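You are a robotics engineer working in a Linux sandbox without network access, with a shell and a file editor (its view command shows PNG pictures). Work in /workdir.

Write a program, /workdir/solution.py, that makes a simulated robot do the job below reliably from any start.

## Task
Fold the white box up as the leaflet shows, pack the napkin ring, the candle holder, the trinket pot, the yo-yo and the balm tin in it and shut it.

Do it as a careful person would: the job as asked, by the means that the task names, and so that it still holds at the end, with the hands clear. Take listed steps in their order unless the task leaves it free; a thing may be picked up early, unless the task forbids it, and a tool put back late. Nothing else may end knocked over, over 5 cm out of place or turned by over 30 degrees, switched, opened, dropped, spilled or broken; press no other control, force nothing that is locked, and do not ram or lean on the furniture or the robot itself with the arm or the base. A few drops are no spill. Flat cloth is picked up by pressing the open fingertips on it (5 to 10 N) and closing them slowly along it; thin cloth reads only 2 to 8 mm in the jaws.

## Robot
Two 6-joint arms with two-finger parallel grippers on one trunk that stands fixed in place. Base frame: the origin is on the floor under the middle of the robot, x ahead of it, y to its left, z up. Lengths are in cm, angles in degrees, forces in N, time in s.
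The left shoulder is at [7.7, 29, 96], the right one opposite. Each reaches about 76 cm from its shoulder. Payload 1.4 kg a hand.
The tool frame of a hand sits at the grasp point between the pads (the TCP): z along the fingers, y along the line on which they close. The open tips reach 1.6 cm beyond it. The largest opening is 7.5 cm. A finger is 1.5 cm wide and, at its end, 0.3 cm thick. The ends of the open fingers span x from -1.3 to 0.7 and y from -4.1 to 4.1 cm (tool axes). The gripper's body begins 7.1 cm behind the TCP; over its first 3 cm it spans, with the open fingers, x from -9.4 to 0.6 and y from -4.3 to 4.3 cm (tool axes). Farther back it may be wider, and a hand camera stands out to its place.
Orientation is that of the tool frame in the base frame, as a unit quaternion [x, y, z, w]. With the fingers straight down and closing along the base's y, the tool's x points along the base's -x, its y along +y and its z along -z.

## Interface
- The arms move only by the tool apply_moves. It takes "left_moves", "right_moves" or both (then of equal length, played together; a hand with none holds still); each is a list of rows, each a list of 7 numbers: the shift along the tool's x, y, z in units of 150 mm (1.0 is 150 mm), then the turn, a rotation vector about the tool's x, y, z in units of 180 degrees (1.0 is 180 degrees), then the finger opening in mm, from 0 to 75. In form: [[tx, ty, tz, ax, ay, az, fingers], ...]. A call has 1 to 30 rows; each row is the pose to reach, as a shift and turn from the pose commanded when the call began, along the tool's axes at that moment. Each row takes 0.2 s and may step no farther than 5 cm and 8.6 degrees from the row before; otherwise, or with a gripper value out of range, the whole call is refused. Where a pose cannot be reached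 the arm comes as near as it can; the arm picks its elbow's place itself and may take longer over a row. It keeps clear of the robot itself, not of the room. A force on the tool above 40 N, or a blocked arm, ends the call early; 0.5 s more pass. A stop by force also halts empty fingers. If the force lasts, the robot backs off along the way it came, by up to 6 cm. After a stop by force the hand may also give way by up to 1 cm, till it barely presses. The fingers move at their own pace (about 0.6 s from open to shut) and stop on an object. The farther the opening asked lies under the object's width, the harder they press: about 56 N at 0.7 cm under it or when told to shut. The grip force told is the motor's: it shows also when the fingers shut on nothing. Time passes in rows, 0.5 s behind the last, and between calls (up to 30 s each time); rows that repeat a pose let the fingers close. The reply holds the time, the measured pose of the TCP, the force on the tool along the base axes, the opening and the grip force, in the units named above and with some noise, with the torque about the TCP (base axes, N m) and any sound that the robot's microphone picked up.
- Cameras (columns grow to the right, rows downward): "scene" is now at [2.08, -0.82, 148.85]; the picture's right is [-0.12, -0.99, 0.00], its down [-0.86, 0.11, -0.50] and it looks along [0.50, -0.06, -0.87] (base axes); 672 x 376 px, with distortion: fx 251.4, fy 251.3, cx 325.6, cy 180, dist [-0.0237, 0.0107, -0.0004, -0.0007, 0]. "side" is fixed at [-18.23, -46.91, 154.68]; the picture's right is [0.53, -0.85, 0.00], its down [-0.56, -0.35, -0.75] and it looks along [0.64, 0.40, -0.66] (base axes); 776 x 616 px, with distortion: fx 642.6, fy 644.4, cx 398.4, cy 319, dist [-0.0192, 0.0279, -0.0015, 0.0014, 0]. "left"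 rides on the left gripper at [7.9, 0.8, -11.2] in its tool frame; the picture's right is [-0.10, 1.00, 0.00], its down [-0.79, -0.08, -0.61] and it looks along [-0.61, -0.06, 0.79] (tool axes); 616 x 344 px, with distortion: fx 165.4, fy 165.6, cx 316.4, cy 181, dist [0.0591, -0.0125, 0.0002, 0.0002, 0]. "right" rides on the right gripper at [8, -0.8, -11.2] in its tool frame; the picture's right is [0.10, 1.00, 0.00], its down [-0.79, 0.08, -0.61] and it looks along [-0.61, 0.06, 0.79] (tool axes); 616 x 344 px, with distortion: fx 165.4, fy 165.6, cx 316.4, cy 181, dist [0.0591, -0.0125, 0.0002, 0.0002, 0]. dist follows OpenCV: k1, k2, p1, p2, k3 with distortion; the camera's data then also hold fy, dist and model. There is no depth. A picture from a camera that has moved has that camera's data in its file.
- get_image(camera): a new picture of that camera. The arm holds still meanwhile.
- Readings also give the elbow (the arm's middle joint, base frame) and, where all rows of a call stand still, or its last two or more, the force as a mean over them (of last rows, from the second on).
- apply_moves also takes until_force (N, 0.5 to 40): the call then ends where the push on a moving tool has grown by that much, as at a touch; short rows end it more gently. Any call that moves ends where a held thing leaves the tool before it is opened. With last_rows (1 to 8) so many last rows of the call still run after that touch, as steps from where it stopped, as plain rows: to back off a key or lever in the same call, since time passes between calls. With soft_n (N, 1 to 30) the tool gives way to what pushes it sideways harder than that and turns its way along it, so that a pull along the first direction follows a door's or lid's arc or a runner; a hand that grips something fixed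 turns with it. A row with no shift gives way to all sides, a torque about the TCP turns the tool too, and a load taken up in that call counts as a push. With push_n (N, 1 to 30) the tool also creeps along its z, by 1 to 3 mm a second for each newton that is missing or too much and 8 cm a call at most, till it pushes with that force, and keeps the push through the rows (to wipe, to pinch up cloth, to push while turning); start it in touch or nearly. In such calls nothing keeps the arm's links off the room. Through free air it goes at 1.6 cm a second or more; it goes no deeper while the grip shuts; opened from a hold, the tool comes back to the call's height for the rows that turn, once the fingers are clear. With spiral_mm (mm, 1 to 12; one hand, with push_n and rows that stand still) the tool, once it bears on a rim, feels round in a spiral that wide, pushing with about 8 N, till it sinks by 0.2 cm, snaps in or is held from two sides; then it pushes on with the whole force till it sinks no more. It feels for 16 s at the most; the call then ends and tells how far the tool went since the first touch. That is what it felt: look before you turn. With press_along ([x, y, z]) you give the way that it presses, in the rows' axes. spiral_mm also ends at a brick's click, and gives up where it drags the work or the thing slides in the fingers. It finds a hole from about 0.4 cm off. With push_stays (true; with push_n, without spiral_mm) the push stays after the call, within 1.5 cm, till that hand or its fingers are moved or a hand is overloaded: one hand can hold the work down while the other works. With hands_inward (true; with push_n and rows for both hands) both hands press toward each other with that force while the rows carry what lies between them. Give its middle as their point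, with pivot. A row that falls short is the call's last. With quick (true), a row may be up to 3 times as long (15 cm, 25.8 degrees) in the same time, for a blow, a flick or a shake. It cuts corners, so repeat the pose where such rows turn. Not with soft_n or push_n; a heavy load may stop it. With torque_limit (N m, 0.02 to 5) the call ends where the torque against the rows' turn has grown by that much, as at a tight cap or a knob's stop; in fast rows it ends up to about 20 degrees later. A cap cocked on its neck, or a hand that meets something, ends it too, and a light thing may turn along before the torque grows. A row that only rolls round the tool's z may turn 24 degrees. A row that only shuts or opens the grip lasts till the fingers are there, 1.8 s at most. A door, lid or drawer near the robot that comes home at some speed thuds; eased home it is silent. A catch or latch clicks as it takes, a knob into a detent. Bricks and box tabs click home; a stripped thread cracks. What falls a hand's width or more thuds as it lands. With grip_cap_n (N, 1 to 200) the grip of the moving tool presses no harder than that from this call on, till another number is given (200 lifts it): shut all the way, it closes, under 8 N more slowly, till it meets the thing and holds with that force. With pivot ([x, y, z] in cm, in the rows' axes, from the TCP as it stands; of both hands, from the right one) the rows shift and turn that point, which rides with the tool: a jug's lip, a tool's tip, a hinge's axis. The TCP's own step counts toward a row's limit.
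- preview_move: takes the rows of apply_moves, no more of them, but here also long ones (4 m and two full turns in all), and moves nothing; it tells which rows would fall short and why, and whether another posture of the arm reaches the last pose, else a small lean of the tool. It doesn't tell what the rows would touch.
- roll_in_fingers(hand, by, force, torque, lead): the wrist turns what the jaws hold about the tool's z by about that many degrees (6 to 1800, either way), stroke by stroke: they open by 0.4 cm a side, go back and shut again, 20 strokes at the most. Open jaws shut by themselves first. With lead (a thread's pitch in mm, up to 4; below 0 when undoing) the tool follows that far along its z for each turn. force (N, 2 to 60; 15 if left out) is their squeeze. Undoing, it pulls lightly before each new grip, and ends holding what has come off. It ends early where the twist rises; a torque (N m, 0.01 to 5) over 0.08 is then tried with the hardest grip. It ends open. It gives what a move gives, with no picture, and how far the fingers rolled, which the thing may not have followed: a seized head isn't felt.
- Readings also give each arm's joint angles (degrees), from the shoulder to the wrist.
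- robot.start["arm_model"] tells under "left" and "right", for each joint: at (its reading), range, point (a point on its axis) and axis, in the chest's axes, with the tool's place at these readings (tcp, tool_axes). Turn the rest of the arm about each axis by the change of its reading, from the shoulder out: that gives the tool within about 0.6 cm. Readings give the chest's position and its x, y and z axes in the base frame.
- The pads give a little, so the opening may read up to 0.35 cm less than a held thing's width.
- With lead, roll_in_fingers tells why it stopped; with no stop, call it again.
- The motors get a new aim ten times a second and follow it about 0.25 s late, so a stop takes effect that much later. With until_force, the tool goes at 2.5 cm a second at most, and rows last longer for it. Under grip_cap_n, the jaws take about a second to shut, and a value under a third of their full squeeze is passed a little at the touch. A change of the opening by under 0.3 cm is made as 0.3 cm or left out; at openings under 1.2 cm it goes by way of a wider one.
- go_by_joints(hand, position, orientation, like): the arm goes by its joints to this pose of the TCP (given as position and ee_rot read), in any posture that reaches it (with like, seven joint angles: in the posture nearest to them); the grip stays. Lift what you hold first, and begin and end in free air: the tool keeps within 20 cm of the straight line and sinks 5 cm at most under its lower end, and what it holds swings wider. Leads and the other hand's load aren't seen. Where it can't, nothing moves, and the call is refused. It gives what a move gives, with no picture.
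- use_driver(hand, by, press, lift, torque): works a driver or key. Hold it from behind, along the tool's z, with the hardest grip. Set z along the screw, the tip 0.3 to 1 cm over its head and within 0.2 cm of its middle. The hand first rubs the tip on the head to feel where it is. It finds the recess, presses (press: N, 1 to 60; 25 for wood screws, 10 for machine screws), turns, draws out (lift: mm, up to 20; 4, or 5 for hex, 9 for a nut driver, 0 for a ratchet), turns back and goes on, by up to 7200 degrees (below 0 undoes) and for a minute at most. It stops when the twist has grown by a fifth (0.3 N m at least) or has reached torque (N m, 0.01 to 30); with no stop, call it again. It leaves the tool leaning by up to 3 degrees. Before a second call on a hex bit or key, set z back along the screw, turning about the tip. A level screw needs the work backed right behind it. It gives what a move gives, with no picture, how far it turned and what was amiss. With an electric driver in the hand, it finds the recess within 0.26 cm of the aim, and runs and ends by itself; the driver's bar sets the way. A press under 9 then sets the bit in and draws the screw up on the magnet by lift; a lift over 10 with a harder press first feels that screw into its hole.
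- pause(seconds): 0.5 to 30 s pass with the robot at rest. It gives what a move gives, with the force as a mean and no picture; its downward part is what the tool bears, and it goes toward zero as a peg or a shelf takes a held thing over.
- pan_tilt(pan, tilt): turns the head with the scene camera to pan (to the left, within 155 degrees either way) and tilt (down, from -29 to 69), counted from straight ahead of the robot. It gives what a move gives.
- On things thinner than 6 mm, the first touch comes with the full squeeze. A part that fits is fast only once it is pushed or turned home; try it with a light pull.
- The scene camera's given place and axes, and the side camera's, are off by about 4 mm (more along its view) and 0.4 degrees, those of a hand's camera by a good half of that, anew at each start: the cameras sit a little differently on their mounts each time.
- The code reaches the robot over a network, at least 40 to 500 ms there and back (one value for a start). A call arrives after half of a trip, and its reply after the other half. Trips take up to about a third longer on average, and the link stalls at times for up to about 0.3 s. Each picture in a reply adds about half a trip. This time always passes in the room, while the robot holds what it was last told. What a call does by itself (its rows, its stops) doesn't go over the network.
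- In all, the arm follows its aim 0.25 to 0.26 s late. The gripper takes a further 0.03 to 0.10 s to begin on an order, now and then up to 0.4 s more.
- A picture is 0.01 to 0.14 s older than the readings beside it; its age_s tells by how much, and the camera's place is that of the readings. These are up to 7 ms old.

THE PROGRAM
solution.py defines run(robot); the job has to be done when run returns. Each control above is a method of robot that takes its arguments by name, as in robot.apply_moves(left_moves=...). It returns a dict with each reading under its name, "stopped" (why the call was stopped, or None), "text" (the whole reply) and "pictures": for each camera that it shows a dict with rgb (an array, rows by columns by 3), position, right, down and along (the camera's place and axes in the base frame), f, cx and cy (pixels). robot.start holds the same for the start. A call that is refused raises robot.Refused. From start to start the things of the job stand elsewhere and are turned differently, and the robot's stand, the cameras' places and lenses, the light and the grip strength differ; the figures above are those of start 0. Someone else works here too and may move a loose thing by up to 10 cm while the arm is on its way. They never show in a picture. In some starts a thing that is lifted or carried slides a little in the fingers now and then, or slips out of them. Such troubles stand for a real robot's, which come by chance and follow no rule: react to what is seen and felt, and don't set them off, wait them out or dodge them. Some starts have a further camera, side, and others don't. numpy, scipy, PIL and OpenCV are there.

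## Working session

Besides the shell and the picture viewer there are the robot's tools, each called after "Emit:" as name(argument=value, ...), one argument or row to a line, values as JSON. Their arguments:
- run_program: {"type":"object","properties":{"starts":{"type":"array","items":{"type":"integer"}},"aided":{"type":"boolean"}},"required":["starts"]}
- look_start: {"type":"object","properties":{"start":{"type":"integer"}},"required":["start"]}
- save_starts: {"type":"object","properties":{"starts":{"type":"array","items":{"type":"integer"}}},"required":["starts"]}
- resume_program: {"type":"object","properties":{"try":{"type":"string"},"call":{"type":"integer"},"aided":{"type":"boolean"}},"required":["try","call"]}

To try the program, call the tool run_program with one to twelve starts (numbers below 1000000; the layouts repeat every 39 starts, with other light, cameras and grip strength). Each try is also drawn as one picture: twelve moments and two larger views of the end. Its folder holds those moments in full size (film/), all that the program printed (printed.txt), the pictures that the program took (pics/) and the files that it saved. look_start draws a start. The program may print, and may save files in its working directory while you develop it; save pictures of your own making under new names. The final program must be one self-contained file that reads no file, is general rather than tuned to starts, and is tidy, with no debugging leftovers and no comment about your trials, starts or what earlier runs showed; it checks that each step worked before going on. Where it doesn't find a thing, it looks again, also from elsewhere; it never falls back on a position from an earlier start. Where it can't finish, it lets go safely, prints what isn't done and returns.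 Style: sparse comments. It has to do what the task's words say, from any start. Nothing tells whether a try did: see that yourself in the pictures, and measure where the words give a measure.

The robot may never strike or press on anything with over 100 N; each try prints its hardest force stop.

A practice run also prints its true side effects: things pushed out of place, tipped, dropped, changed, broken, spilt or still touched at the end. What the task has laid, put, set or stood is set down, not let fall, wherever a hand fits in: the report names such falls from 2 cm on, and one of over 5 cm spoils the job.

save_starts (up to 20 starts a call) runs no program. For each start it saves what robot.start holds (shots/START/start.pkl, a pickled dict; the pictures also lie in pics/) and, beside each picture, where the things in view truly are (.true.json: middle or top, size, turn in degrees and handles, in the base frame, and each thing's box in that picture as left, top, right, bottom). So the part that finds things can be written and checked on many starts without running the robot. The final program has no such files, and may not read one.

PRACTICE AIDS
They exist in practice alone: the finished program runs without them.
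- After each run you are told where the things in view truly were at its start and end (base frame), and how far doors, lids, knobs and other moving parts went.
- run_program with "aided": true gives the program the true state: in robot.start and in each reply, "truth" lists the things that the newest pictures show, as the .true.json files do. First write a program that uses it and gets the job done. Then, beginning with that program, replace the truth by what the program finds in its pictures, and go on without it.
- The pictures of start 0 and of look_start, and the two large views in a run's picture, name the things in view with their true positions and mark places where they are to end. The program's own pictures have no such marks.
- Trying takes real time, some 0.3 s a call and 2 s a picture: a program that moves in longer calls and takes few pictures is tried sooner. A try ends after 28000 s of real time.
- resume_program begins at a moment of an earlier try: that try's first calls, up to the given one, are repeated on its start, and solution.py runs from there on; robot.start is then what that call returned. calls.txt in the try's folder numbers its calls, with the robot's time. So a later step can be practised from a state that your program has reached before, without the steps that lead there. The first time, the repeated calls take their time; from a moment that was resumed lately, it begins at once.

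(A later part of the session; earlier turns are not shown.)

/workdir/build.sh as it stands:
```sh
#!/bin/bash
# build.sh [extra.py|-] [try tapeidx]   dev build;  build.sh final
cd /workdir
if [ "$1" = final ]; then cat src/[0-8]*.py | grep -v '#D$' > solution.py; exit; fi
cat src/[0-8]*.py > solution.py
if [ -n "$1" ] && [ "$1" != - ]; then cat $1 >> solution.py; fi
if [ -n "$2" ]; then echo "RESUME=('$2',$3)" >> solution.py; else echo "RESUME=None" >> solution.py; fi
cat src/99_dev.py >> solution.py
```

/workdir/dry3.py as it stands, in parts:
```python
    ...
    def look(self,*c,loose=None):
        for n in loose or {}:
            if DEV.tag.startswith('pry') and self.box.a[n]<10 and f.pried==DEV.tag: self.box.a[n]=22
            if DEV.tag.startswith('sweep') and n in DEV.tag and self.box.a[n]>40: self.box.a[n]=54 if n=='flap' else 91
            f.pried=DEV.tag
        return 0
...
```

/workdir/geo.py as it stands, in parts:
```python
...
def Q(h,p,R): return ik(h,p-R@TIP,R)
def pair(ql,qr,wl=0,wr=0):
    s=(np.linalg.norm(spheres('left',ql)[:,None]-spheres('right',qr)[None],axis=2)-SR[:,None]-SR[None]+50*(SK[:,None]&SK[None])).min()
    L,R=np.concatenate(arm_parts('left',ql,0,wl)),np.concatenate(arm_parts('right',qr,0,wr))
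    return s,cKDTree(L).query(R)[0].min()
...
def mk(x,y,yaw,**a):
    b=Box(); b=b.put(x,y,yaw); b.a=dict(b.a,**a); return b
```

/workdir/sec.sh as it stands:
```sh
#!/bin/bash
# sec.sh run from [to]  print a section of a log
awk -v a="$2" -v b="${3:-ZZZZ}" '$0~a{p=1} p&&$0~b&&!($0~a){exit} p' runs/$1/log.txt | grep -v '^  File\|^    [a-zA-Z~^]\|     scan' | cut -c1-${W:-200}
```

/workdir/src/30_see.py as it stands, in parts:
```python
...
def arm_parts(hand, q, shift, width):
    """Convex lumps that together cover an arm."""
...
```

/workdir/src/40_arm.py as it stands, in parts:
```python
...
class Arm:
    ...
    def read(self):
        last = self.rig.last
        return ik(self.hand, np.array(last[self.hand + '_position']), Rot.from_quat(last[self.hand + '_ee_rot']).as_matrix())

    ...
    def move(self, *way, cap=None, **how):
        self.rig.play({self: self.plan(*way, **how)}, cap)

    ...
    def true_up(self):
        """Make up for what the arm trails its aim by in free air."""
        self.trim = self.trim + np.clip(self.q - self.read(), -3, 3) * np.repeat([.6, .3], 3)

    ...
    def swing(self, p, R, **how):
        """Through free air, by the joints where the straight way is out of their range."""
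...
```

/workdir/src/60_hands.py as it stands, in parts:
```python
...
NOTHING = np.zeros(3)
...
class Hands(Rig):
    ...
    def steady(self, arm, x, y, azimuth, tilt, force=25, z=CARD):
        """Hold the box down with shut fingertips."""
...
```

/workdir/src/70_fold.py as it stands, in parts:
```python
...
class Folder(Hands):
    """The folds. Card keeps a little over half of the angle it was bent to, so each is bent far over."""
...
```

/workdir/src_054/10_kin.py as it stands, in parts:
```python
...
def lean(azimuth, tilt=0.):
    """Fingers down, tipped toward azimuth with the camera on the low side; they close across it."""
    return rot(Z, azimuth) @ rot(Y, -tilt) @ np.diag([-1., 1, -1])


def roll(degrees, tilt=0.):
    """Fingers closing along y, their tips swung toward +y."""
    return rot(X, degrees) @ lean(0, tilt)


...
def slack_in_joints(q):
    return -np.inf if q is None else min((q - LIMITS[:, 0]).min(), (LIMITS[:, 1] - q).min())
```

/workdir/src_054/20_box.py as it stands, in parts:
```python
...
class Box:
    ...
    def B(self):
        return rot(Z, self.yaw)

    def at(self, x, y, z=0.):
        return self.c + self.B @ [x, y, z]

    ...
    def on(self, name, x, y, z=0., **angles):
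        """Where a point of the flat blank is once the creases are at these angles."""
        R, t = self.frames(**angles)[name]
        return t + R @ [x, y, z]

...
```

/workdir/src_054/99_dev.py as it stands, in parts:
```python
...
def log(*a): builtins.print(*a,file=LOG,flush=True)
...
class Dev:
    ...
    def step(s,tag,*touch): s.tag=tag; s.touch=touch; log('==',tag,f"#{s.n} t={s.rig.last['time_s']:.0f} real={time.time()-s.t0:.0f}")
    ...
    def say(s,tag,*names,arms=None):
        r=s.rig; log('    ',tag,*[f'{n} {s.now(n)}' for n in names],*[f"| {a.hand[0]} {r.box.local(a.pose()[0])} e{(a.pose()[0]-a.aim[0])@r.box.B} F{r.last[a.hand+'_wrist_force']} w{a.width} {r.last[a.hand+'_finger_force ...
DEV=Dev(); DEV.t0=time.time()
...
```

```bash
cd /workdir; cat > x3.py <<'E'
_seat=Folder.seat_tabs
def seat_tabs(self):
        left, right, box, x = self.left, self.right, self.box, -2.3
        DEV.step('seat', 'front', 'rim', 'inner', 'front ear L', 'front ear R')
        def S(t):
            DEV.say(t, 'front', 'rim', 'inner','side L','side R',arms=[right])
        right.move(grip=45, hold=4, cap=200); S('open')
        right.move(box.pose(x,-7,5,roll(20,40)),box.pose(x,-9,11,roll(30,40)),grip=70,step=1,hold=1); S('up')
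        box.a.update(front=50,rim=20,inner=70)
        self.look('scene','right',loose={'front':(20,90),'inner':(30,120)})
        for sx,n in ((1,'side R'),(-1,'side L')):
            R=lean(90,15)
            right.move(box.pose(sx*5.5,-1,11,R),grip=0,hold=1)
            right.move(box.pose(sx*5.5,-1,4.3,R),step=1.5,hold=1)
            for far in (8.5,9.3):
                right.move(box.pose(sx*far,-1,4.1,R),step=.5,hold=2); S(f'out {far}')
                right.move(box.pose(sx*5.5,-1,4.3,R),step=.7,hold=2); S('back')
            right.move(box.pose(sx*5.5,-1,11,R),step=2)
        def behind(y,z,swing=40):
            R=box.B@roll(swing,40)
            return box.at(x,y,z)+R[:,1]*3.75,R,75
        def pose(front, over, r, swing, width):
            R = box.B @ roll(swing, 40)
            p = box.on('inner', x, -13.69 - r, -.2, front=front, rim=over / 2, inner=over / 2)
            return p - R[:, 1] * (width / 2 + .25 * np.clip((110 - over) / 40, 0, 1)), R, width * 10
        right.move(behind(-15,9),hold=1)
        self.look('scene','right',loose={'front':(20,90),'inner':(30,120)})
        right.move(behind(-15,2),step=2,hold=2); right.true_up(); S('down')
        right.move(behind(-11,2.4),behind(-8.3,2.8),step=.6,hold=2,cap=12); S('front up')
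        for v in ((90, 110, 3.6, 25, 5.2), (90, 135, 3.6, 12, 3.7)):
            right.move(pose(*v),step=.4,turn=3,hold=2); S(v)
        right.move((*box.pose(x, -6.6, 2.8, roll(5, 40)), 37), (*box.pose(x, -7.1, 2.7, roll(2, 40)), 0),
                 box.pose(x, -7.6, 2.6, roll(0, 40)), step=.2, hold=6); S('shut')
        box.a.update(front=90, rim=69, inner=111)
        try: _seat(self)
        except Failed as e: log(e)
        S('end')
        raise RuntimeError('done')
Folder.seat_tabs=seat_tabs
E
./build.sh x3.py 055_start5 356
```

```text
(no output)
```

Emit:
resume_program(
  try="055_start5",
  call=356,
  aided=true,
)

```text
start 5: the program ran to its end; ended at 808 s after 111 calls; force stops 1, the hardest at 40 N; side effects: none; picture: runs/059_start5/film.png
truly, at the start (base frame, cm): white box middle [45.5, 24.2, 74.1], turned -16.0 degrees; napkin ring middle [59.8, 0.5, 75.0], turned 16.0 degrees; white box inside top [45.5, 24.4, 74.3], turned -16.0 degrees; candle holder middle [48.1, -11.8, 75.0], turned -8.0 degrees; trinket pot middle [36.4, -3.1, 75.1], turned -11.0 degrees; yo-yo middle [47.8, 0.9, 75.1], turned -77.0 degrees; balm tin middle [58.9, -11.1, 74.9], turned -9.0 degrees; white box left front ear middle [32.8, 17.0, 74.1], turned to -0.0 degrees (shut 90.0, open 0.0); white box wall top middle [41.8, 11.4, 74.1], turned to -0.0 degrees (shut 90.0, open 0.0); white box inner wall middle [41.0, 8.7, 74.1], turned to -0.0 degrees (shut 90.0, open 0.0); white box front wall middle [42.6, 14.2, 74.1], turned to -0.0 degrees (shut 90.0, open 0.0); white box left side middle [35.6, 27.1, 74.1], turned to -0.0 degrees (shut 90.0, open 0.0); white box right front ear middle [52.4, 11.3, 74.1], turned to -0.0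 degrees (shut 90.0, open 0.0); white box left back ear middle [38.5, 37.1, 74.1], turned to 0.0 degrees (shut 90.0, open 0.0); white box right side middle [55.3, 21.4, 74.1], turned to -0.0 degrees (shut 90.0, open 0.0); white box back wall middle [48.4, 34.3, 74.1], turned to -0.0 degrees (shut 90.0, open 0.0)
truly, at the end (base frame, cm): white box middle [43.4, 18.9, 74.1], turned 4.0 degrees; napkin ring middle [56.7, -19.7, 75.0], turned -3.0 degrees; white box inside top [43.3, 19.1, 74.3], turned 4.0 degrees; candle holder middle [48.1, -11.8, 75.0], turned -8.0 degrees; trinket pot middle [34.0, -6.1, 75.1], turned -12.0 degrees; yo-yo middle [41.8, -7.4, 75.1], turned -82.0 degrees; balm tin middle [58.9, -11.1, 74.9], turned -9.0 degrees; white box left lid wing middle [32.8, 39.0, 74.2], turned to 0.2 degrees (shut 90.0, open 0.0); white box lid flap middle [41.3, 48.8, 74.2], turned to 0.3 degrees (shut 90.0, open 0.0); white box lid middle [41.9, 39.3, 74.2], turned to -0.0 degrees (shut 90.0, open 0.0); white box left back ear middle [37.6, 26.3, 77.1], turned to 86.8 degrees (shut 90.0, open 0.0); white box back wall middle [42.6, 29.4, 74.2], turned to 0.0 degrees (shut 90.0, open 0.0); white box right lid wing middle [51.0, 40.3, 74.2], turned to 0.3 degrees (shut 90.0, open 0.0); white box right back ear middle [47.6, 26.9, 76.6], turned to 87.7 degrees (shut 90.0, open 0.0); white box left side middle [35.3, 18.4, 76.7], turned to 81.5 degrees (shut 90.0, open 0.0); white box right side middle [50.9, 19.5, 76.7], turned to 91.1 degrees (shut 90.0, open 0.0)
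truly, parts that move: white box left front ear turns from 90 (shut) to 0 (open) degrees: -0 at the start, -0 to 94.8 on the way, 87.7 at the end; white box wall top turns from 90 (shut) to 0 (open) degrees: -0 at the start, -0 to 15 on the way, 6.3 at the end; white box inner wall turns from 90 (shut) to 0 (open) degrees: -0 at the start, -0 to 152.4 on the way, 88.2 at the end; white box front wall turns from 90 (shut) to 0 (open) degrees: -0 at the start, -0 to 90.5 on the way, 30 at the end; white box left side turns from 90 (shut) to 0 (open) degrees: -0 at the start, -0 to 91.8 on the way, 81.5 at the end; white box right front ear turns from 90 (shut) to 0 (open) degrees: -0 at the start, -0 to 90.1 on the way, 87.2 at the end; white box left back ear turns from 90 (shut) to 0 (open) degrees: 0 at the start, 0 to 87.3 on the way, 86.8 at the end; white box right side turns from 90 (shut) to 0 (open) degrees: -0 at the start, -0 to 91.8 on the way, 91.1 at the end
Stopped because there is no way to slide the box. Not done: lock the front wall; pack the balm tin; pack the yo-yo; pack the candle holder; pack the napkin ring; pack the trinket pot; crease the flap; crease the wing R; crease the wing L; fold in the wing L; fold in the wing R; fold in the flap; shut the lid
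```

```bash
cd /workdir; W=210 ./sec.sh 059_start5 '== seat' | head -50
```

```text
== seat #356 t=582 real=21
     open front 88.2 rim 10.4 inner 131.3 side L 91.8 side R 91.9 | r [-1.55 -7.1   3.07] e[0.75 0.5  0.47] F[1.6, 1.5, 2.2] w4.56 0.3 
     up front 52.1 rim 5.9 inner 81.8 side L 91.8 side R 91.8 | r [-2.28 -9.06 10.83] e[ 0.02 -0.06 -0.17] F[2.7, 4.2, -2.0] w6.97 0.2 
   #360 look s r 0.99/195 moved 0.21 [39.79 20.15] -0.9 err [-1.31  0.45] 1.1 | front 50 (52.0) | inner 68 (81.8)
  FAILED Blocked('the right arm cannot reach [44. 18. 85.]')
   #367 look s 0.99/330 moved 1.20 [40.94 20.08] -0.8 err [-1.46  0.48] 1.2
== steady left 0 3.7 #368 t=623 real=61
  poor look ('left',) 0.53 81 [0.01 0.01 0.08]
   #371 look s l 0.82/313 moved 0.10 [41.01 20.07] -0.6 err [-1.39  0.47] 1.4
     holds | l [-0.34  3.76  0.16] e[-0.34  0.06 -0.5 ] F[-1.2, 0.1, 21.9] w0.0 39.5 
== front #374 t=632 real=70
  poor look ('right',) 0.29 33 [0.04 0.03 0.2 ]
   #377 look s r 0.73/213 moved 0.06 [41.01 20.13] -0.6 err [-1.39  0.53] 1.4
     [20.  35.   3.8 30.   0. ] front 50.2 rim 5.9 inner 81.5 | r [ -2.36 -15.59   5.26] e[-0.06  0.22  0.08] F[1.4, -0.5, -3.9] w0.0 40.2 
     [50.  45.   3.4 32.   2. ] front 50.2 rim 5.9 inner 81.5 | r [ -2.33 -12.14   7.65] e[-0.03  0.21  0.2 ] F[-0.5, -1.4, 1.3] w2.01 0.1 
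     [80.  50.   3.2 35.   5. ] front 47.8 rim 8.3 inner 101.7 | r [-2.32 -9.32  6.72] e[-0.02 -0.36 -0.13] F[-8.9, -10.4, 10.4] w5.0 0.7 
     [90.  85.   3.4 35.   6.2] front 18.9 rim 11.8 inner 146.9 | r [-1.74 -6.52  5.  ] e[0.56 0.23 0.6 ] F[-1.0, -2.1, 2.7] w6.22 0.0 
     [ 90.  110.    3.6  25.    5.2] front 26.2 rim 10.7 inner 145.6 | r [-1.77 -5.47  4.46] e[0.53 0.78 0.95] F[-1.4, -4.4, 2.6] w5.3 0.0 
     [ 90.  135.    3.6  12.    3.7] front 23.0 rim 10.1 inner 142.6 | r [-1.82 -5.52  3.54] e[0.48 0.88 0.8 ] F[-2.0, -3.4, 3.2] w3.77 0.0 
     shut front 29.6 rim 5.8 inner 83.5 | r [-2.43 -7.48  2.55] e[-0.13  0.12 -0.05] F[-2.0, -7.3, 0.3] w0.27 12.7 
== seat #386 t=657 real=109
     open front 23.3 rim 3.8 inner 72.4 side L 87.4 side R 91.8 | r [-2.38 -7.51  2.56] e[-0.08  0.09 -0.04] F[0.9, -0.1, -0.3] w4.45 0.1 
     up front 29.5 rim 3.3 inner 68.1 side L 87.4 side R 91.2 | r [-2.32 -8.98 10.75] e[-0.02  0.02 -0.25] F[2.2, 6.0, -1.0] w6.94 0.0 
   #390 look s r 1.00/204 moved 0.44 [41.21 20.18] 0.3 err [-1.29  0.48] 1.3 | front 28 (29.5) | inner 51 (68.2)
  FAILED Blocked('the right arm cannot reach [45. 18. 85.]')
   #397 look s 0.99/378 moved 1.16 [42.26 20.14] 0.7 err [-1.44  0.54] 0.7
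== drag 39.0 19.0 #397 t=678 real=129
   #399 look l 0.88/207 moved 0.24 [42.37 20.31] 0.6 err [-1.33  0.71] 0.6
     slid | l [-3.47 15.73  0.05] e[ 0.16  0.19 -0.25] F[6.8, 1.7, 10.3] w0.0 40.1 
   #406 look s l 0.94/446 moved 1.36 [39.87 19.3 ] 2.4 err [-1.43  0.6 ] 1.4
     slid | l [-0.97 16.65  0.04] e[ 0.21 -0.01 -0.26] F[6.5, 1.3, 10.9] w0.0 40.7 
   #410 look s l 0.94/449 moved 0.52 [39.43 19.19] 2.6 err [-1.47  0.49] 0.6
== steady left 0 3.7 #413 t=701 real=155
   #415 look l 0.67/95 moved 0.20 [39.52 19.04] 2.5 err [-1.38  0.34] 0.5
     holds | l [-0.45  3.92  0.23] e[-0.45  0.22 -0.43] F[1.1, 1.4, 19.4] w0.0 39.6 
== front #418 t=710 real=163
   #420 look r 0.77/95 moved 0.33 [39.51 19.37] 2.5 err [-1.39  0.67] 0.5
     [20.  35.   3.8 30.   0. ] front 31.2 rim 3.4 inner 68.3 | r [ -2.29 -15.78   5.13] e[ 0.01  0.02 -0.05] F[1.1, -0.6, -3.1] w0.0 39.7 
     [50.  45.   3.4 32.   2. ] front 35.7 rim 4.4 inner 75.9 | r [ -2.3  -12.3    7.36] e[ 0.    0.05 -0.1 ] F[1.1, -0.5, 1.5] w2.01 0.0 
     [80.  50.   3.2 35.   5. ] front 40.2 rim 8.0 inner 108.7 | r [-2.19 -9.24  6.6 ] e[ 0.11 -0.28 -0.25] F[-3.7, -6.3, 5.9] w4.96 0.1 
     [90.  85.   3.4 35.   6.2] front 22.1 rim 11.3 inner 152.4 | r [-1.87 -6.7   4.68] e[0.43 0.05 0.29] F[-2.3, -4.0, 4.6] w6.19 0.0 
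     [ 90.  110.    3.6  25.    5.2] front 28.3 rim 10.4 inner 149.7 | r [-1.86 -5.58  4.13] e[0.44 0.68 0.61] F[-1.4, -3.7, 3.3] w5.27 0.2 
     [ 90.  135.    3.6  12.    3.7] front 26.1 rim 10.1 inner 146.9 | r [-1.77 -5.61  3.2 ] e[0.53 0.8  0.46] F[-1.7, -3.6, 1.8] w3.74 0.1 
     shut front 29.6 rim 6.0 inner 87.6 | r [-2.31 -7.64  2.48] e[-0.01 -0.04 -0.12] F[-0.9, -2.6, 2.0] w0.27 13.2 
== seat #429 t=734 real=202
     open front 21.5 rim 3.9 inner 75.7 side L 89.5 side R 91.1 | r [-2.31 -7.65  2.47] e[-0.01 -0.05 -0.13] F[-1.0, -1.2, 2.0] w4.52 0.1 
     up front 29.5 rim 3.3 inner 70.3 side L 89.5 side R 90.5 | r [-2.33 -9.13 10.73] e[-0.03 -0.13 -0.27] F[2.4, 4.4, -1.1] w7.04 0.0 
   #433 look s r 0.99/208 moved 0.39 [39.63 19.24] 3.3 err [-1.27  0.44] 1.3 | front 28 (29.5) | inner 54 (70.4)
  FAILED Blocked('the right arm cannot reach [44. 17. 85.]')
   #440 look s 0.99/388 moved 1.29 [40.86 19.12] 3.5 err [-1.44  0.52] 0.5
```

```bash
cd /workdir; python3 - <<'E'
s=open('x3.py').read()
s=s.replace('R=lean(90,15)','R=lean(80,32)').replace('sx*5.5,-1,11,R','sx*5.5,1,9.5,R').replace('sx*5.5,-1,4.3','sx*5.5,1,4.3').replace('sx*far,-1','sx*far,1')
s=s.replace("box.a.update(front=50,rim=20,inner=70)","box.a.update(front=50,rim=6,inner=80)")
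s=s.replace("        for sx,n in","        left.move(force=NOTHING,hold=1); self.steady(left,0,11,-88,31)\n        for sx,n in")
s=s.replace("        right.move(behind(-15,9),hold=1)","        right.swing(*behind(-15,9)[:2],grip=75,hold=1); self.steady(left,0,3.7,-88,31)")
s+="MAXFAIL=0\n"
open('x3.py','w').write(s)
E
cat geo.py | head -40; cat dry3.py
```

```text
import glob,numpy as np
from scipy.spatial import cKDTree
for f in sorted(glob.glob('/workdir/src/[0-3]*.py')): exec(compile(open(f).read(),f,'exec'))
np.set_printoptions(precision=2,suppress=True,linewidth=170)
SELF=[(0,.8,.3,5),(1,8.2,7.1,2.9),(2,1.5,.5,3),(3,-3.5,-5.8,6.7),(3,8.8,-12,1),(0,-23.8,1.6,9.3),(0,-5.5,-.7,4),(1,5.8,6.7,3.1),(2,-4.5,-2.4,3.6)]
SR=np.array([v[3] for v in SELF]); SK=np.array([v[0]==3 for v in SELF])
def spheres(h,q):
    p,R,J,_=chain(h,q); sg=SIDE[h]; A=rot(Z,-sg*q[0])@rot(Y,q[1]+q[2]-90); W=A@rot(Y,q[3]); V=W@rot(Z,sg*(q[4]-90))
    F=[(A,J[3]),(W,J[3]),(V,J[4]),(R,p)]; return np.array([F[k][1]+F[k][0]@[x,0,z] for k,x,z,r in SELF])
def Q(h,p,R): return ik(h,p-R@TIP,R)
def pair(ql,qr,wl=0,wr=0):
    s=(np.linalg.norm(spheres('left',ql)[:,None]-spheres('right',qr)[None],axis=2)-SR[:,None]-SR[None]+50*(SK[:,None]&SK[None])).min()
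    L,R=np.concatenate(arm_parts('left',ql,0,wl)),np.concatenate(arm_parts('right',qr,0,wr))
    return s,cKDTree(L).query(R)[0].min()
def leafx(h,q,w=0):
    parts=arm_parts(h,q,0,w); P=np.concatenate(parts[:6]+parts[8:]); return (P[:,0]-(P[:,2]-74)*.42).max()
def mk(x,y,yaw,**a):
    b=Box(); b=b.put(x,y,yaw); b.a=dict(b.a,**a); return b
# dry run of the whole job with vision stubbed; prints clearances per step
import sys,pickle,os,copy,numpy as np
from scipy.spatial import cKDTree
from dry2 import Fake,load,tr
Ls=pickle.load(open('/workdir/layouts.pkl','rb'))
SELF=[(0,.8,.3,5),(1,8.2,7.1,2.9),(2,1.5,.5,3),(3,-3.5,-5.8,6.7),(3,8.8,-12,1),(0,-23.8,1.6,9.3),(0,-5.5,-.7,4),(1,5.8,6.7,3.1),(2,-4.5,-2.4,3.6)]
SR=np.array([v[3] for v in SELF]); SK=np.array([v[0]==3 for v in SELF])
def one(s,only=None,quiet=False):
    G=load(); g=type('g',(),G); f=Fake(s); l=Ls[s]; Rig=G['Rig']; DEV=G['DEV']; rot=G['rot']; X,Y,Z=np.eye(3); TH=G['THINGS']
    def find(self,*a): self.box.c[:2]=l['box'][:2]; self.box.yaw=l['box'][2]; return True
    def room(self,view,box):
        self.xs,self.ys=np.arange(10,90,.5),np.arange(-55,60,.5); grid=np.stack(np.meshgrid(self.xs,self.ys,[74.],indexing='ij'),-1)[:,:,0]
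        x,y,a=l['leaf']; over=np.maximum(0,abs(self.ys-y)-20.6); self.far=np.minimum(90,x-(self.ys-y)*np.tan(np.radians(a))+over*5)
        top=(grid[...,0]>max(21,min(l['front'],l['box'][0]-11)))&(grid[...,1]>max(-41,l['right']))&(grid[...,0]<self.far); self.right=l['right']
        self.inland=G['distance_transform_edt'](top)/2; self.feet=grid[top&(grid[...,1]<40)]
    def look(self,*c,loose=None):
        for n in loose or {}:
            if DEV.tag.startswith('pry') and self.box.a[n]<10 and f.pried==DEV.tag: self.box.a[n]=22
            if DEV.tag.startswith('sweep') and n in DEV.tag and self.box.a[n]>40: self.box.a[n]=54 if n=='flap' else 91
            f.pried=DEV.tag
        return 0
    def see(self,view,name,feet): self.things[name]=np.r_[l['items'][name],74.] if name not in f.was else feet[np.linalg.norm(feet-np.r_[f.was[name]],axis=1).argmin()]; f.seen.add(name); return True
    f.seen=set(); f.was={}; _pick=G['Packer'].pick
    def pick(self,name,*a): f.was[name]=self.things[name]; _pick(self,name,*a)
    G['Packer'].pick=pick
    def inside(self,name):
        self.hover(self.right,*self.box.pose(0,0,0,G['lean'](90,29)),grip=75,height=11); sx,sy,_=G['BERTHS'][list(TH).index(name)]; self.packed[name]=np.array([3.9*sx,4.2*sy,.3]); return True
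    G['Packer'].look_inside=inside
    OFF=eval(os.environ.get('OFF','None')); _drag=G['Hands'].drag
    def drag(self,*a):
        _drag(self,*a)
        if OFF: self.box.c=self.box.c+[OFF[0],OFF[1],0]; self.box.yaw=OFF[2]
    G['Hands'].drag=drag
    f.pried=0; Rig.find_box=find; Rig.sight=lambda *a:1; Rig.look=look; Rig.view=lambda *a:0; G['Room'].__init__=room; G['Packer'].see=see; G['Packer'].holds=lambda *a:True
    def spheres(h,q):
        p,R,J,_=G['chain'](h,q); sg=G['SIDE'][h]; A=rot(Z,-sg*q[0])@rot(Y,q[1]+q[2]-90); W=A@rot(Y,q[3]); V=W@rot(Z,sg*(q[4]-90))
        F=[(A,J[3]),(W,J[3]),(V,J[4]),(R,p)]; return np.array([F[k][1]+F[k][0]@[x,0,z] for k,x,z,r in SELF])
    OUT={}
    def hook(r,kw):
        j=DEV.rig; tag=DEV.tag
        for h in G['SIDE']:
            if h+'_moves' in kw and kw[h+'_moves'][-1][6]==0 and tag.startswith(('pry','lift')): r[h+'_width']=5.2 if tag[0]=='p' else .3
        if tag=='seat': r['heard']='click, click' if j.right.grip==12.5 else ''
        if j.room is None or only is None or not tag.startswith(only): return
        o=OUT.setdefault(tag,{}); n=len(next(iter(DEV.chunk.values())))
        def note(k,d,w=''):
            if d<o.get(k,(99,))[0]: o[k]=(round(float(d),1),w)
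        for i in range(n-1,-1,-2):
            P={};S={}
            for a in j.arms:
                q,w=(DEV.chunk[a.hand][i][7:],DEV.chunk[a.hand][i][6]/10) if a.hand in DEV.chunk else (a.q,a.grip/10)
                parts=a.parts(q,w); P[a.hand]=np.concatenate(parts[:6]); S[a.hand]=spheres(a.hand,q); H=P[a.hand]
                if a.hand not in DEV.chunk: continue
                m=np.minimum(q-G['LIMITS'][:,0],G['LIMITS'][:,1]-q); note('lim',m.min()/4,a.hand[0]+str(m.argmin()+1))
                note('leaf',j.room.to_leaflet(np.concatenate(parts[:6]+parts[8:])),a.hand[0])
                note('plat',np.linalg.norm(np.maximum(0,np.c_[H[:,0]-17.3,abs(H[:,1])-45.5,abs(H[:,2]-86.5)-3]),axis=1).min(),a.hand[0])
                note('table',np.concatenate(parts[2:6])[:,2].min()-74,a.hand[0])
                b=copy.deepcopy(j.box); fr=b.frames()
                for nm,walls in zip(G['PANELS'],G['PANEL_WALLS']):
                    if nm not in DEV.touch and any(abs(b.a[x])>3 for x in G['lineage'](nm)):
                        Q=(H-fr[nm][1])@fr[nm][0]; note('box',np.hypot(np.maximum(0,(Q[:,:2]@walls[:,:2].T+walls[:,2]).max(1)),Q[:,2]).min()-.15,a.hand[0]+' '+nm)
                for nm,p in j.things.items():
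                    if nm not in tag and abs(j.box.local(p)[:2]).max()>7.5 and p[2]<74.1 or tag.startswith('pack') and nm not in tag:
                        d=H-p; note('thing',np.maximum(np.hypot(d[:,0],d[:,1])-TH[nm][0],d[:,2]-TH[nm][1]).min(),a.hand[0]+' '+nm)
            note('hands',cKDTree(P['left']).query(P['right'],distance_upper_bound=9)[0].min())
            note('self',(np.linalg.norm(S['left'][:,None]-S['right'][None],axis=2)-SR[:,None]-SR[None]+50*(SK[:,None]&SK[None])).min())
    f.hook=hook; G['print']=lambda *a:'Stopped' in a[0] and print(s,DEV.tag,a[0][:90]); G['run'](f); t=open('log.txt').read()
    for k,o in OUT.items():
        o=' '.join(f'{a} {d}({w})' for a,(d,w) in o.items() if d<LIMIT)
        if o: print(f'  {k:22}',o)
    print(s,'dry ok, t=',round(f.now['time_s']),'shifts',t.count('== shift'),'drags',t.count('== drag'),*[l for l in t.splitlines() if 'FAILED' in l][:2]) if 'Traceback' not in t else print(s,DEV.tag,[x.split(' in ')[-1] for x in t[t.index('Traceback'):].splitlines() if 'File' in x][3:],t.splitlines()[-3])
LIMIT=float(os.environ.get('LIMIT',1.5))
if __name__=='__main__':
    only=os.environ.get('ONLY'); only=None if only is None else tuple(only.split(','))
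    for s in map(int,sys.argv[1:]): one(s,only)
```

```bash
cd /workdir; cat > /tmp/q.py <<'E'
exec(open('/workdir/geo.py').read())
b=mk(39.7,20.2,-1)
for az,t,y in ((60,42,-1),(70,44,-1),(55,40,-2),(80,44,-2)):
  for x,z in ((5.5,9.5),(9.3,4.1),(-5.5,9.5),(-9.3,4.1)):
    qr=Q('right',*b.pose(x,y,z,lean(az,t))); ql=Q('left',*b.pose(0,5,.6,lean(-88,31)))
    print(az,t,y,x,z,round(slack_in_joints(qr),1),qr is not None and np.round(pair(ql,qr),1))
E
python3 /tmp/q.py
```

```text
60 42 -1 5.5 9.5 31.9 [3.8 1.3]
60 42 -1 9.3 4.1 20.0 [5.5 1.9]
60 42 -1 -5.5 9.5 59.9 [5.  1.6]
60 42 -1 -9.3 4.1 69.2 [7.9 2.7]
70 44 -1 5.5 9.5 33.3 [4.3 1.5]
70 44 -1 9.3 4.1 20.7 [6.  2.4]
70 44 -1 -5.5 9.5 62.4 [5.2 1.7]
70 44 -1 -9.3 4.1 71.8 [8.1 2.8]
55 40 -2 5.5 9.5 32.0 [4.4 2.1]
55 40 -2 9.3 4.1 20.8 [6.1 2.5]
55 40 -2 -5.5 9.5 59.6 [5.6 2.2]
55 40 -2 -9.3 4.1 68.9 [8.4 3.4]
80 44 -2 5.5 9.5 31.3 [5.5 2.6]
80 44 -2 9.3 4.1 16.7 [7.1 3.1]
80 44 -2 -5.5 9.5 63.0 [6.1 2.6]
80 44 -2 -9.3 4.1 73.1 [8.7 3.2]
```

```bash
cd /workdir; python3 - <<'E'
s=open('x3.py').read()
s=s.replace('R=lean(80,32)','R=lean(80,43)').replace('sx*5.5,1,','sx*5.5,-2,').replace('sx*far,1,','sx*far,-2,')
s=s.replace("        left.move(force=NOTHING,hold=1); self.steady(left,0,11,-88,31)\n","")
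s=s.replace("; self.steady(left,0,3.7,-88,31)","")
open('x3.py','w').write(s)
E
./build.sh x3.py 055_start5 356
```

```text
(no output)
```

Emit:
resume_program(
  try="055_start5",
  call=356,
  aided=true,
)

```text
start 5: the program ran to its end; ended at 706 s after 58 calls; force stops 0; side effects: gift box roll is still touched; gift box inner is still touched; picture: runs/060_start5/film.png
truly, at the start (base frame, cm): white box middle [45.5, 24.2, 74.1], turned -16.0 degrees; napkin ring middle [59.8, 0.5, 75.0], turned 16.0 degrees; white box inside top [45.5, 24.4, 74.3], turned -16.0 degrees; candle holder middle [48.1, -11.8, 75.0], turned -8.0 degrees; trinket pot middle [36.4, -3.1, 75.1], turned -11.0 degrees; yo-yo middle [47.8, 0.9, 75.1], turned -77.0 degrees; balm tin middle [58.9, -11.1, 74.9], turned -9.0 degrees; white box left front ear middle [32.8, 17.0, 74.1], turned to -0.0 degrees (shut 90.0, open 0.0); white box wall top middle [41.8, 11.4, 74.1], turned to -0.0 degrees (shut 90.0, open 0.0); white box inner wall middle [41.0, 8.7, 74.1], turned to -0.0 degrees (shut 90.0, open 0.0); white box front wall middle [42.6, 14.2, 74.1], turned to -0.0 degrees (shut 90.0, open 0.0); white box left side middle [35.6, 27.1, 74.1], turned to -0.0 degrees (shut 90.0, open 0.0); white box right front ear middle [52.4, 11.3, 74.1], turned to -0.0 degrees (shut 90.0, open 0.0); white box left back ear middle [38.5, 37.1, 74.1], turned to 0.0 degrees (shut 90.0, open 0.0); white box right side middle [55.3, 21.4, 74.1], turned to -0.0 degrees (shut 90.0, open 0.0); white box back wall middle [48.4, 34.3, 74.1], turned to -0.0 degrees (shut 90.0, open 0.0)
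truly, at the end (base frame, cm): white box middle [40.8, 19.9, 74.2], turned -1.0 degrees; napkin ring middle [56.7, -19.7, 75.0], turned -3.0 degrees; white box inside top [40.8, 20.1, 74.3], turned -1.0 degrees; candle holder middle [48.1, -11.8, 75.0], turned -8.0 degrees; trinket pot middle [34.0, -6.1, 75.1], turned -12.0 degrees; yo-yo middle [41.8, -7.4, 75.1], turned -82.0 degrees; balm tin middle [58.9, -11.1, 74.9], turned -9.0 degrees; white box left front ear middle [35.9, 12.3, 76.8], turned to 86.7 degrees (shut 90.0, open 0.0); white box front wall middle [40.7, 10.9, 76.5], turned to 63.5 degrees (shut 90.0, open 0.0); white box inner wall middle [40.7, 12.0, 79.4], turned to 109.3 degrees (shut 90.0, open 0.0); white box wall top middle [40.7, 9.6, 79.0], turned to 6.3 degrees (shut 90.0, open 0.0); white box right front ear middle [45.6, 12.1, 76.8], turned to 86.7 degrees (shut 90.0, open 0.0); white box left side middle [33.0, 20.0, 76.7], turned to 87.1 degrees (shut 90.0, open 0.0); white box right back ear middle [45.9, 27.5, 76.9], turned to 87.9 degrees (shut 90.0, open 0.0); white box right side middle [48.6, 19.8, 76.7], turned to 87.1 degrees (shut 90.0, open 0.0); white box back wall middle [41.0, 30.4, 74.2], turned to -0.2 degrees (shut 90.0, open 0.0)
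truly, parts that move: white box left front ear turns from 90 (shut) to 0 (open) degrees: -0 at the start, -0 to 91.4 on the way, 86.7 at the end; white box wall top turns from 90 (shut) to 0 (open) degrees: -0 at the start, -0 to 15 on the way, 6.3 at the end; white box inner wall turns from 90 (shut) to 0 (open) degrees: -0 at the start, -0 to 138.8 on the way, 109.3 at the end; white box front wall turns from 90 (shut) to 0 (open) degrees: -0 at the start, -0 to 90.5 on the way, 63.5 at the end; white box left side turns from 90 (shut) to 0 (open) degrees: -0 at the start, -0 to 91.8 on the way, 87.1 at the end; white box right front ear turns from 90 (shut) to 0 (open) degrees: -0 at the start, -0 to 99.5 on the way, 86.7 at the end; white box left back ear turns from 90 (shut) to 0 (open) degrees: 0 at the start, 0 to 87.3 on the way, 87.1 at the end; white box right side turns from 90 (shut) to 0 (open) degrees: -0 at the start, -0 to 91.8 on the way, 87.1 at the end
CRASH
```

```bash
cd /workdir; W=210 ./sec.sh 060_start5 '== seat' | head -50
```

```text
== seat #356 t=582 real=20
     open front 88.2 rim 10.4 inner 131.3 side L 91.8 side R 91.9 | r [-1.55 -7.1   3.07] e[0.75 0.5  0.47] F[1.6, 1.5, 2.2] w4.56 0.3 
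     up front 52.1 rim 6.0 inner 81.7 side L 91.8 side R 91.8 | r [-2.25 -9.06 10.83] e[ 0.05 -0.06 -0.17] F[1.5, 2.5, -2.5] w6.97 0.2 
   #360 look s r 0.99/198 moved 0.17 [39.76 20.17] -1.0 err [-1.34  0.47] 1.0 | front 51 (52.0) | inner 81 (81.7)
     out 8.5 front 52.0 rim 6.0 inner 81.7 side L 91.8 side R 72.4 | r [ 8.62 -1.78  4.34] e[0.12 0.22 0.24] F[-9.4, -7.5, 1.0] w0.0 40.4 
     back front 49.5 rim 6.0 inner 81.7 side L 91.8 side R 73.8 | r [ 5.61 -2.14  3.92] e[ 0.11 -0.14 -0.38] F[6.6, 5.6, -1.6] w0.0 39.8 
     out 9.3 front 49.5 rim 5.9 inner 81.7 side L 91.8 side R 64.1 | r [ 9.27 -1.74  4.38] e[-0.03  0.26  0.28] F[-9.7, -7.1, 0.0] w0.0 40.3 
     back front 49.5 rim 5.9 inner 81.7 side L 91.8 side R 73.8 | r [ 5.57 -2.08  4.06] e[ 0.07 -0.08 -0.24] F[7.2, 7.6, -1.4] w0.0 40.5 
     out 8.5 front 49.1 rim 5.9 inner 81.7 side L 72.9 side R 73.8 | r [-8.18 -2.04  3.91] e[ 0.32 -0.04 -0.19] F[3.9, 4.6, -2.5] w0.0 40.3 
     back front 49.1 rim 5.9 inner 81.7 side L 76.2 side R 73.8 | r [-5.22 -1.77  4.49] e[0.28 0.23 0.19] F[-4.5, -4.8, 0.4] w0.0 40.5 
     out 9.3 front 48.9 rim 5.9 inner 81.8 side L 68.3 side R 73.8 | r [-8.72 -2.09  4.06] e[ 0.58 -0.09 -0.04] F[5.1, 3.8, -1.6] w0.0 39.8 
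     back front 48.9 rim 5.9 inner 81.8 side L 76.2 side R 73.8 | r [-5.2  -1.85  4.47] e[0.3  0.15 0.17] F[-4.9, -4.8, 1.2] w0.0 40.4 
   #377 look s r 0.79/101 moved 0.25 [39.78 20.37] -0.8 err [-1.32  0.67] 1.2 | front 37 (40.9) | inner 82 (76.0)
     down front 32.8 rim 6.4 inner 85.1 side L 76.2 side R 73.8 | r [ -2.31 -11.99   4.34] e[-0.01  0.14 -0.07] F[-2.3, -2.0, 2.6] w7.51 0.6 
     front up front 65.0 rim 6.2 inner 81.6 side L 76.2 side R 73.8 | r [-2.12 -6.15  4.82] e[ 0.18 -0.72 -0.4 ] F[-0.9, -5.7, 0.5] w7.51 0.2 
  !! stopped in row 7 (right hand): the held thing left the tool; the commanded pose is now the measured one
     (90, 110, 3.6, 25, 5.2) front 63.0 rim 1.9 inner 90.9 side L 76.2 side R 73.8 | r [-2.16 -6.84  3.37] e[ 0.14 -0.59 -0.15] F[-1.2, -3.7, 1.9] w5.13 8.6 
     (90, 135, 3.6, 12, 3.7) front 73.8 rim 2.2 inner 91.1 side L 76.2 side R 73.8 | r [-2.07 -6.45  3.01] e[ 0.23 -0.05  0.27] F[-3.8, -6.6, 4.8] w5.13 8.4 
     shut front 79.8 rim 3.2 inner 90.7 side L 76.7 side R 73.8 | r [-2.12 -6.37  2.94] e[0.18 1.23 0.34] F[-0.9, -4.8, 1.9] w5.1 7.6 
== seat #383 t=653 real=107
     press front 77.5 rim 3.2 inner 95.0 | l [ 5.05 -7.24  5.3 ] e[-0.55  0.11 -0.3 ] F[1.3, -4.5, 29.0] w0.0 39.7 | r [-2.08 -6.8   2.79] e[0.22 0.6  0.29] F[1.4, 2.0, 2.5] w5.03 50.2 
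     close front 76.3 rim 4.2 inner 95.7 | l [ 5.38 -7.43  5.82] e[-0.22 -0.08  0.22] F[0.2, -2.5, 14.4] w0.0 40.0 | r [-1.83 -7.06  2.75] e[0.47 0.54 0.55] F[-0.5, 2.4, 3.7] w5.03 50.0 
     press front 75.6 rim 5.0 inner 96.1 | l [ 4.91 -7.38  5.02] e[-0.69 -0.03 -0.58] F[1.1, -3.6, 28.5] w0.0 40.3 | r [-1.84 -7.14  2.7 ] e[0.46 0.46 0.5 ] F[-0.1, 2.0, 0.6] w5.03 50.3 
     ease front 75.4 rim 5.6 inner 96.7 | l [ 4.93 -7.43  4.99] e[-0.67 -0.08 -0.61] F[1.7, -3.4, 28.4] w0.0 40.1 | r [-1.86 -7.26  2.65] e[0.44 0.34 0.45] F[0.4, 1.4, 1.0] w5.03 50.1 
     close front 74.1 rim 5.7 inner 98.0 | l [ 5.38 -7.58  5.73] e[-0.22 -0.23  0.13] F[-3.4, -2.7, 12.7] w0.0 40.1 | r [-1.85 -7.38  2.64] e[0.45 0.22 0.44] F[-0.6, 0.2, 3.1] w5.03 49.9 
     press front 74.0 rim 5.7 inner 99.0 | l [ 4.97 -7.55  5.  ] e[-0.63 -0.2  -0.6 ] F[0.4, -4.4, 28.1] w0.0 40.3 | r [-1.86 -7.44  2.59] e[0.44 0.16 0.39] F[1.4, 0.7, 0.8] w5.03 50.1 
     ease front 73.9 rim 5.7 inner 99.8 | l [ 4.96 -7.58  4.99] e[-0.64 -0.23 -0.61] F[0.6, -4.2, 28.5] w0.0 40.9 | r [-1.88 -7.5   2.58] e[0.42 0.1  0.38] F[0.6, 1.0, 1.4] w5.03 50.1 
     close front 72.0 rim 5.7 inner 100.9 | l [ 5.37 -7.73  5.69] e[-0.23 -0.38  0.09] F[-1.0, -2.9, 12.0] w0.0 39.8 | r [-1.87 -7.59  2.54] e[0.43 0.01 0.34] F[0.7, 0.3, 3.7] w5.03 48.6 
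     press front 71.9 rim 5.8 inner 101.6 | l [ 4.96 -7.69  4.9 ] e[-0.64 -0.34 -0.7 ] F[-0.6, -3.6, 27.1] w0.0 39.9 | r [-1.87 -7.62  2.51] e[ 0.43 -0.02  0.31] F[0.9, -0.4, 1.2] w5.03 50.5 
     ease front 71.9 rim 5.8 inner 102.3 | l [ 4.96 -7.73  4.91] e[-0.64 -0.38 -0.69] F[-1.1, -3.4, 27.1] w0.0 40.1 | r [-1.9  -7.66  2.49] e[ 0.4  -0.06  0.29] F[0.6, -0.2, 0.6] w5.03 50.0 
     close front 70.3 rim 5.8 inner 103.2 | l [ 5.33 -7.85  5.61] e[-0.27 -0.5   0.01] F[-2.2, -2.5, 10.6] w0.0 40.2 | r [-1.91 -7.71  2.47] e[ 0.39 -0.11  0.27] F[0.3, -0.6, 1.8] w5.03 50.0 
     press front 70.3 rim 5.9 inner 103.7 | l [ 4.95 -7.77  4.83] e[-0.65 -0.42 -0.77] F[-0.4, -3.5, 27.7] w0.0 40.3 | r [-1.93 -7.75  2.45] e[ 0.37 -0.15  0.25] F[0.1, 0.3, 0.8] w5.03 50.0 
     ease front 70.2 rim 5.9 inner 104.5 | l [ 4.94 -7.82  4.83] e[-0.66 -0.47 -0.77] F[-0.4, -3.9, 27.4] w0.0 40.5 | r [-1.95 -7.81  2.42] e[ 0.35 -0.21  0.22] F[0.9, 0.1, 0.2] w5.03 50.0 
     close front 68.5 rim 5.9 inner 105.3 | l [ 5.36 -7.9   5.55] e[-0.24 -0.55 -0.05] F[-0.6, -2.7, 9.1] w0.0 40.9 | r [-1.94 -7.83  2.39] e[ 0.36 -0.23  0.19] F[-0.2, -0.3, 1.7] w5.03 49.9 
     press front 68.4 rim 6.0 inner 105.7 | l [ 4.99 -7.87  4.88] e[-0.61 -0.52 -0.72] F[-1.2, -4.1, 27.0] w0.0 39.9 | r [-1.95 -7.85  2.36] e[ 0.35 -0.25  0.16] F[0.0, 0.1, 0.5] w5.03 49.6 
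     ease front 68.4 rim 6.0 inner 106.4 | l [ 5.   -7.91  4.88] e[-0.6  -0.56 -0.72] F[-0.5, -4.2, 28.3] w0.0 40.0 | r [-1.98 -7.89  2.36] e[ 0.32 -0.29  0.16] F[0.8, -0.6, 0.2] w5.03 49.4 
     close front 67.2 rim 6.0 inner 106.9 | l [ 5.36 -7.97  5.48] e[-0.24 -0.62 -0.12] F[-1.5, -3.7, 10.3] w0.0 39.6 | r [-1.98 -7.92  2.38] e[ 0.32 -0.32  0.18] F[2.4, 4.6, 1.6] w5.03 50.1 
     press front 67.2 rim 6.3 inner 108.2 | l [ 5.02 -8.01  4.83] e[-0.58 -0.66 -0.77] F[-0.7, -3.4, 27.4] w0.0 40.2 | r [-1.97 -7.99  2.29] e[ 0.33 -0.39  0.09] F[1.5, 2.2, -0.8] w5.03 49.3 
     ease front 67.2 rim 6.3 inner 108.8 | l [ 5.02 -8.03  4.84] e[-0.58 -0.68 -0.76] F[-1.3, -4.9, 28.1] w0.0 40.1 | r [-1.96 -8.03  2.25] e[ 0.34 -0.43  0.05] F[-0.8, -1.8, -0.6] w5.03 49.6 
the tabs did not click
     end front 63.5 rim 6.3 inner 109.3 side L 87.1 side R 87.1 | r [-1.97 -7.94  2.25] e[ 0.33 -0.34  0.05] F[-1.5, -2.6, 0.3] w5.0 49.9 
Traceback (most recent call last):
RuntimeError: done

END real 178 cpu 16
```

```bash
cd /workdir; python3 - <<'E'
s=open('x3.py').read()
s=s.replace("for far in (8.5,9.3):","for far in (7.3 if sx>0 else 7.45,):")
s=s.replace("sx*5.5,-2,9.5,R","sx*5.5,-2,10.5,R").replace("box.pose(x,-9,11,roll(30,40)),grip=70","box.pose(x,-9,13,roll(30,40)),grip=70")
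s=s.replace("swing=40","swing=60").replace("right.swing(*behind(-15,9)[:2],grip=75,hold=1)","right.move(box.pose(-5.5,-8,13,lean(80,43)));right.swing(*behind(-17,9)[:2],grip=75,hold=1)")
s=s.replace("behind(-15,2),step","behind(-17,1.8),step").replace("right.move(behind(-11,2.4),behind(-8.3,2.8),step=.6,hold=2,cap=12); S('front up')",
"right.move(behind(-11,2),step=.8); S('touch'); right.move(behind(-8.1,2.9),step=.5,hold=2,cap=12,force=box.B@[0,4,0]); S('front up'); right.move(behind(-8.2,2.7,38),step=.5,turn=3,hold=1,force=NOTHING); S('over')")
s=s.replace("right.move(pose(*v),step=.4,turn=3,hold=2); S(v)","now=(90,90,3.9,36,7.3) if v[1]==110 else (90, 110, 3.6, 25, 5.2); right.move(*(pose(*u) for u in np.linspace(now,v,6)[1:]),hold=2); S(v)")
s=s.replace("        try: _seat(self)","        assert right.width<3\n        try: _seat(self)")
open('x3.py','w').write(s)
E
cat > /tmp/q.py <<'E'
exec(open('/workdir/geo.py').read())
b=mk(39.7,20.2,-1)
ql=Q('left',*b.pose(0,3.7,.6,lean(-88,31)))
for y,z,sw in ((-17,9,60),(-17,1.8,60),(-8.1,2.9,60),(-8.2,2.7,38)):
    R=b.B@roll(sw,40); qr=Q('right',b.at(-2.3,y,z)+R[:,1]*3.75,R); P=np.concatenate(arm_parts('right',qr,0,7.5)[:6])
    print(y,z,sw,qr,round(slack_in_joints(qr),1),np.round(pair(ql,qr,0,7.5),1),P[:,2].min())
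for p in (b.pose(-5.5,-8,13,lean(80,43)),b.pose(5.5,-2,10.5,lean(80,43)),b.pose(-2.3,-9,13,roll(30,40))): print(slack_in_joints(Q('right',*p)))
E
python3 /tmp/q.py; ./build.sh x3.py 055_start5 356
```

```text
-17 9 60 [ 42.6   23.89 143.79 -55.15  87.87  68.76] 31.2 [21.2 12.7] 82.45584575504296
-17 1.8 60 [ 42.6   43.24 142.1  -72.8   87.87  68.76] 14.2 [22.3 12.4] 75.255845755043
-8.1 2.9 60 [ 52.55  45.07 125.84 -58.21  97.05  72.58] 28.8 [13.5  3.7] 76.35584575504298
-8.2 2.7 38 [ 56.79  40.94 111.79 -23.59 107.01  63.95] 54.1 [10.5  2.7] 76.1046258220974
69.74337998123393
27.55509837879231
58.421368922658374
```

Emit:
resume_program(
  try="055_start5",
  call=356,
  aided=true,
)

```text
start 5: the program ran to its end; ended at 646 s after 25 calls; force stops 0; side effects: gift box is still touched; gift box roll is still touched; gift box inner is still touched; picture: runs/061_start5/film.png
truly, at the start (base frame, cm): white box middle [45.5, 24.2, 74.1], turned -16.0 degrees; napkin ring middle [59.8, 0.5, 75.0], turned 16.0 degrees; white box inside top [45.5, 24.4, 74.3], turned -16.0 degrees; candle holder middle [48.1, -11.8, 75.0], turned -8.0 degrees; trinket pot middle [36.4, -3.1, 75.1], turned -11.0 degrees; yo-yo middle [47.8, 0.9, 75.1], turned -77.0 degrees; balm tin middle [58.9, -11.1, 74.9], turned -9.0 degrees; white box left front ear middle [32.8, 17.0, 74.1], turned to -0.0 degrees (shut 90.0, open 0.0); white box wall top middle [41.8, 11.4, 74.1], turned to -0.0 degrees (shut 90.0, open 0.0); white box inner wall middle [41.0, 8.7, 74.1], turned to -0.0 degrees (shut 90.0, open 0.0); white box front wall middle [42.6, 14.2, 74.1], turned to -0.0 degrees (shut 90.0, open 0.0); white box left side middle [35.6, 27.1,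 74.1], turned to -0.0 degrees (shut 90.0, open 0.0); white box right front ear middle [52.4, 11.3, 74.1], turned to -0.0 degrees (shut 90.0, open 0.0); white box left back ear middle [38.5, 37.1, 74.1], turned to 0.0 degrees (shut 90.0, open 0.0); white box right side middle [55.3, 21.4, 74.1], turned to -0.0 degrees (shut 90.0, open 0.0); white box back wall middle [48.4, 34.3, 74.1], turned to -0.0 degrees (shut 90.0, open 0.0)
truly, at the end (base frame, cm): white box middle [41.0, 19.7, 74.1], turned -2.0 degrees; napkin ring middle [56.7, -19.7, 75.0], turned -3.0 degrees; white box inside top [41.0, 19.8, 74.3], turned -2.0 degrees; candle holder middle [48.1, -11.8, 75.0], turned -8.0 degrees; trinket pot middle [34.0, -6.1, 75.1], turned -12.0 degrees; yo-yo middle [41.8, -7.4, 75.1], turned -82.0 degrees; balm tin middle [58.9, -11.1, 74.9], turned -9.0 degrees; white box left front ear middle [35.7, 12.2, 77.1], turned to 87.7 degrees (shut 90.0, open 0.0); white box front wall middle [40.7, 10.9, 76.6], turned to 71.5 degrees (shut 90.0, open 0.0); white box inner wall middle [40.8, 12.5, 79.8], turned to 97.3 degrees (shut 90.0, open 0.0); white box wall top middle [40.7, 10.1, 79.3], turned to 7.1 degrees (shut 90.0, open 0.0); white box left back ear middle [36.2, 27.6, 77.0], turned to 87.2 degrees (shut 90.0, open 0.0); white box right back ear middle [46.3, 27.1, 76.9], turned to 88.0 degrees (shut 90.0, open 0.0); white box back wall middle [41.4, 30.1, 74.2], turned to 0.2 degrees (shut 90.0, open 0.0); white box right front ear middle [45.6, 11.8, 76.9], turned to 88.4 degrees (shut 90.0, open 0.0); white box left side middle [33.1, 20.0, 76.7], turned to 82.6 degrees (shut 90.0, open 0.0)
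truly, parts that move: white box left front ear turns from 90 (shut) to 0 (open) degrees: -0 at the start, -0 to 90.5 on the way, 87.7 at the end; white box wall top turns from 90 (shut) to 0 (open) degrees: -0 at the start, -0 to 15 on the way, 7.1 at the end; white box inner wall turns from 90 (shut) to 0 (open) degrees: -0 at the start, -0 to 138.8 on the way, 97.3 at the end; white box front wall turns from 90 (shut) to 0 (open) degrees: -0 at the start, -0 to 90.5 on the way, 71.5 at the end; white box left side turns from 90 (shut) to 0 (open) degrees: -0 at the start, -0 to 91.8 on the way, 82.6 at the end; white box right front ear turns from 90 (shut) to 0 (open) degrees: -0 at the start, -0 to 90.3 on the way, 88.4 at the end; white box left back ear turns from 90 (shut) to 0 (open) degrees: 0 at the start, 0 to 87.3 on the way, 87.2 at the end; white box right side turns from 90 (shut) to 0 (open) degrees: -0 at the start, -0 to 91.8 on the way, 86.4 at the end
CRASH
```

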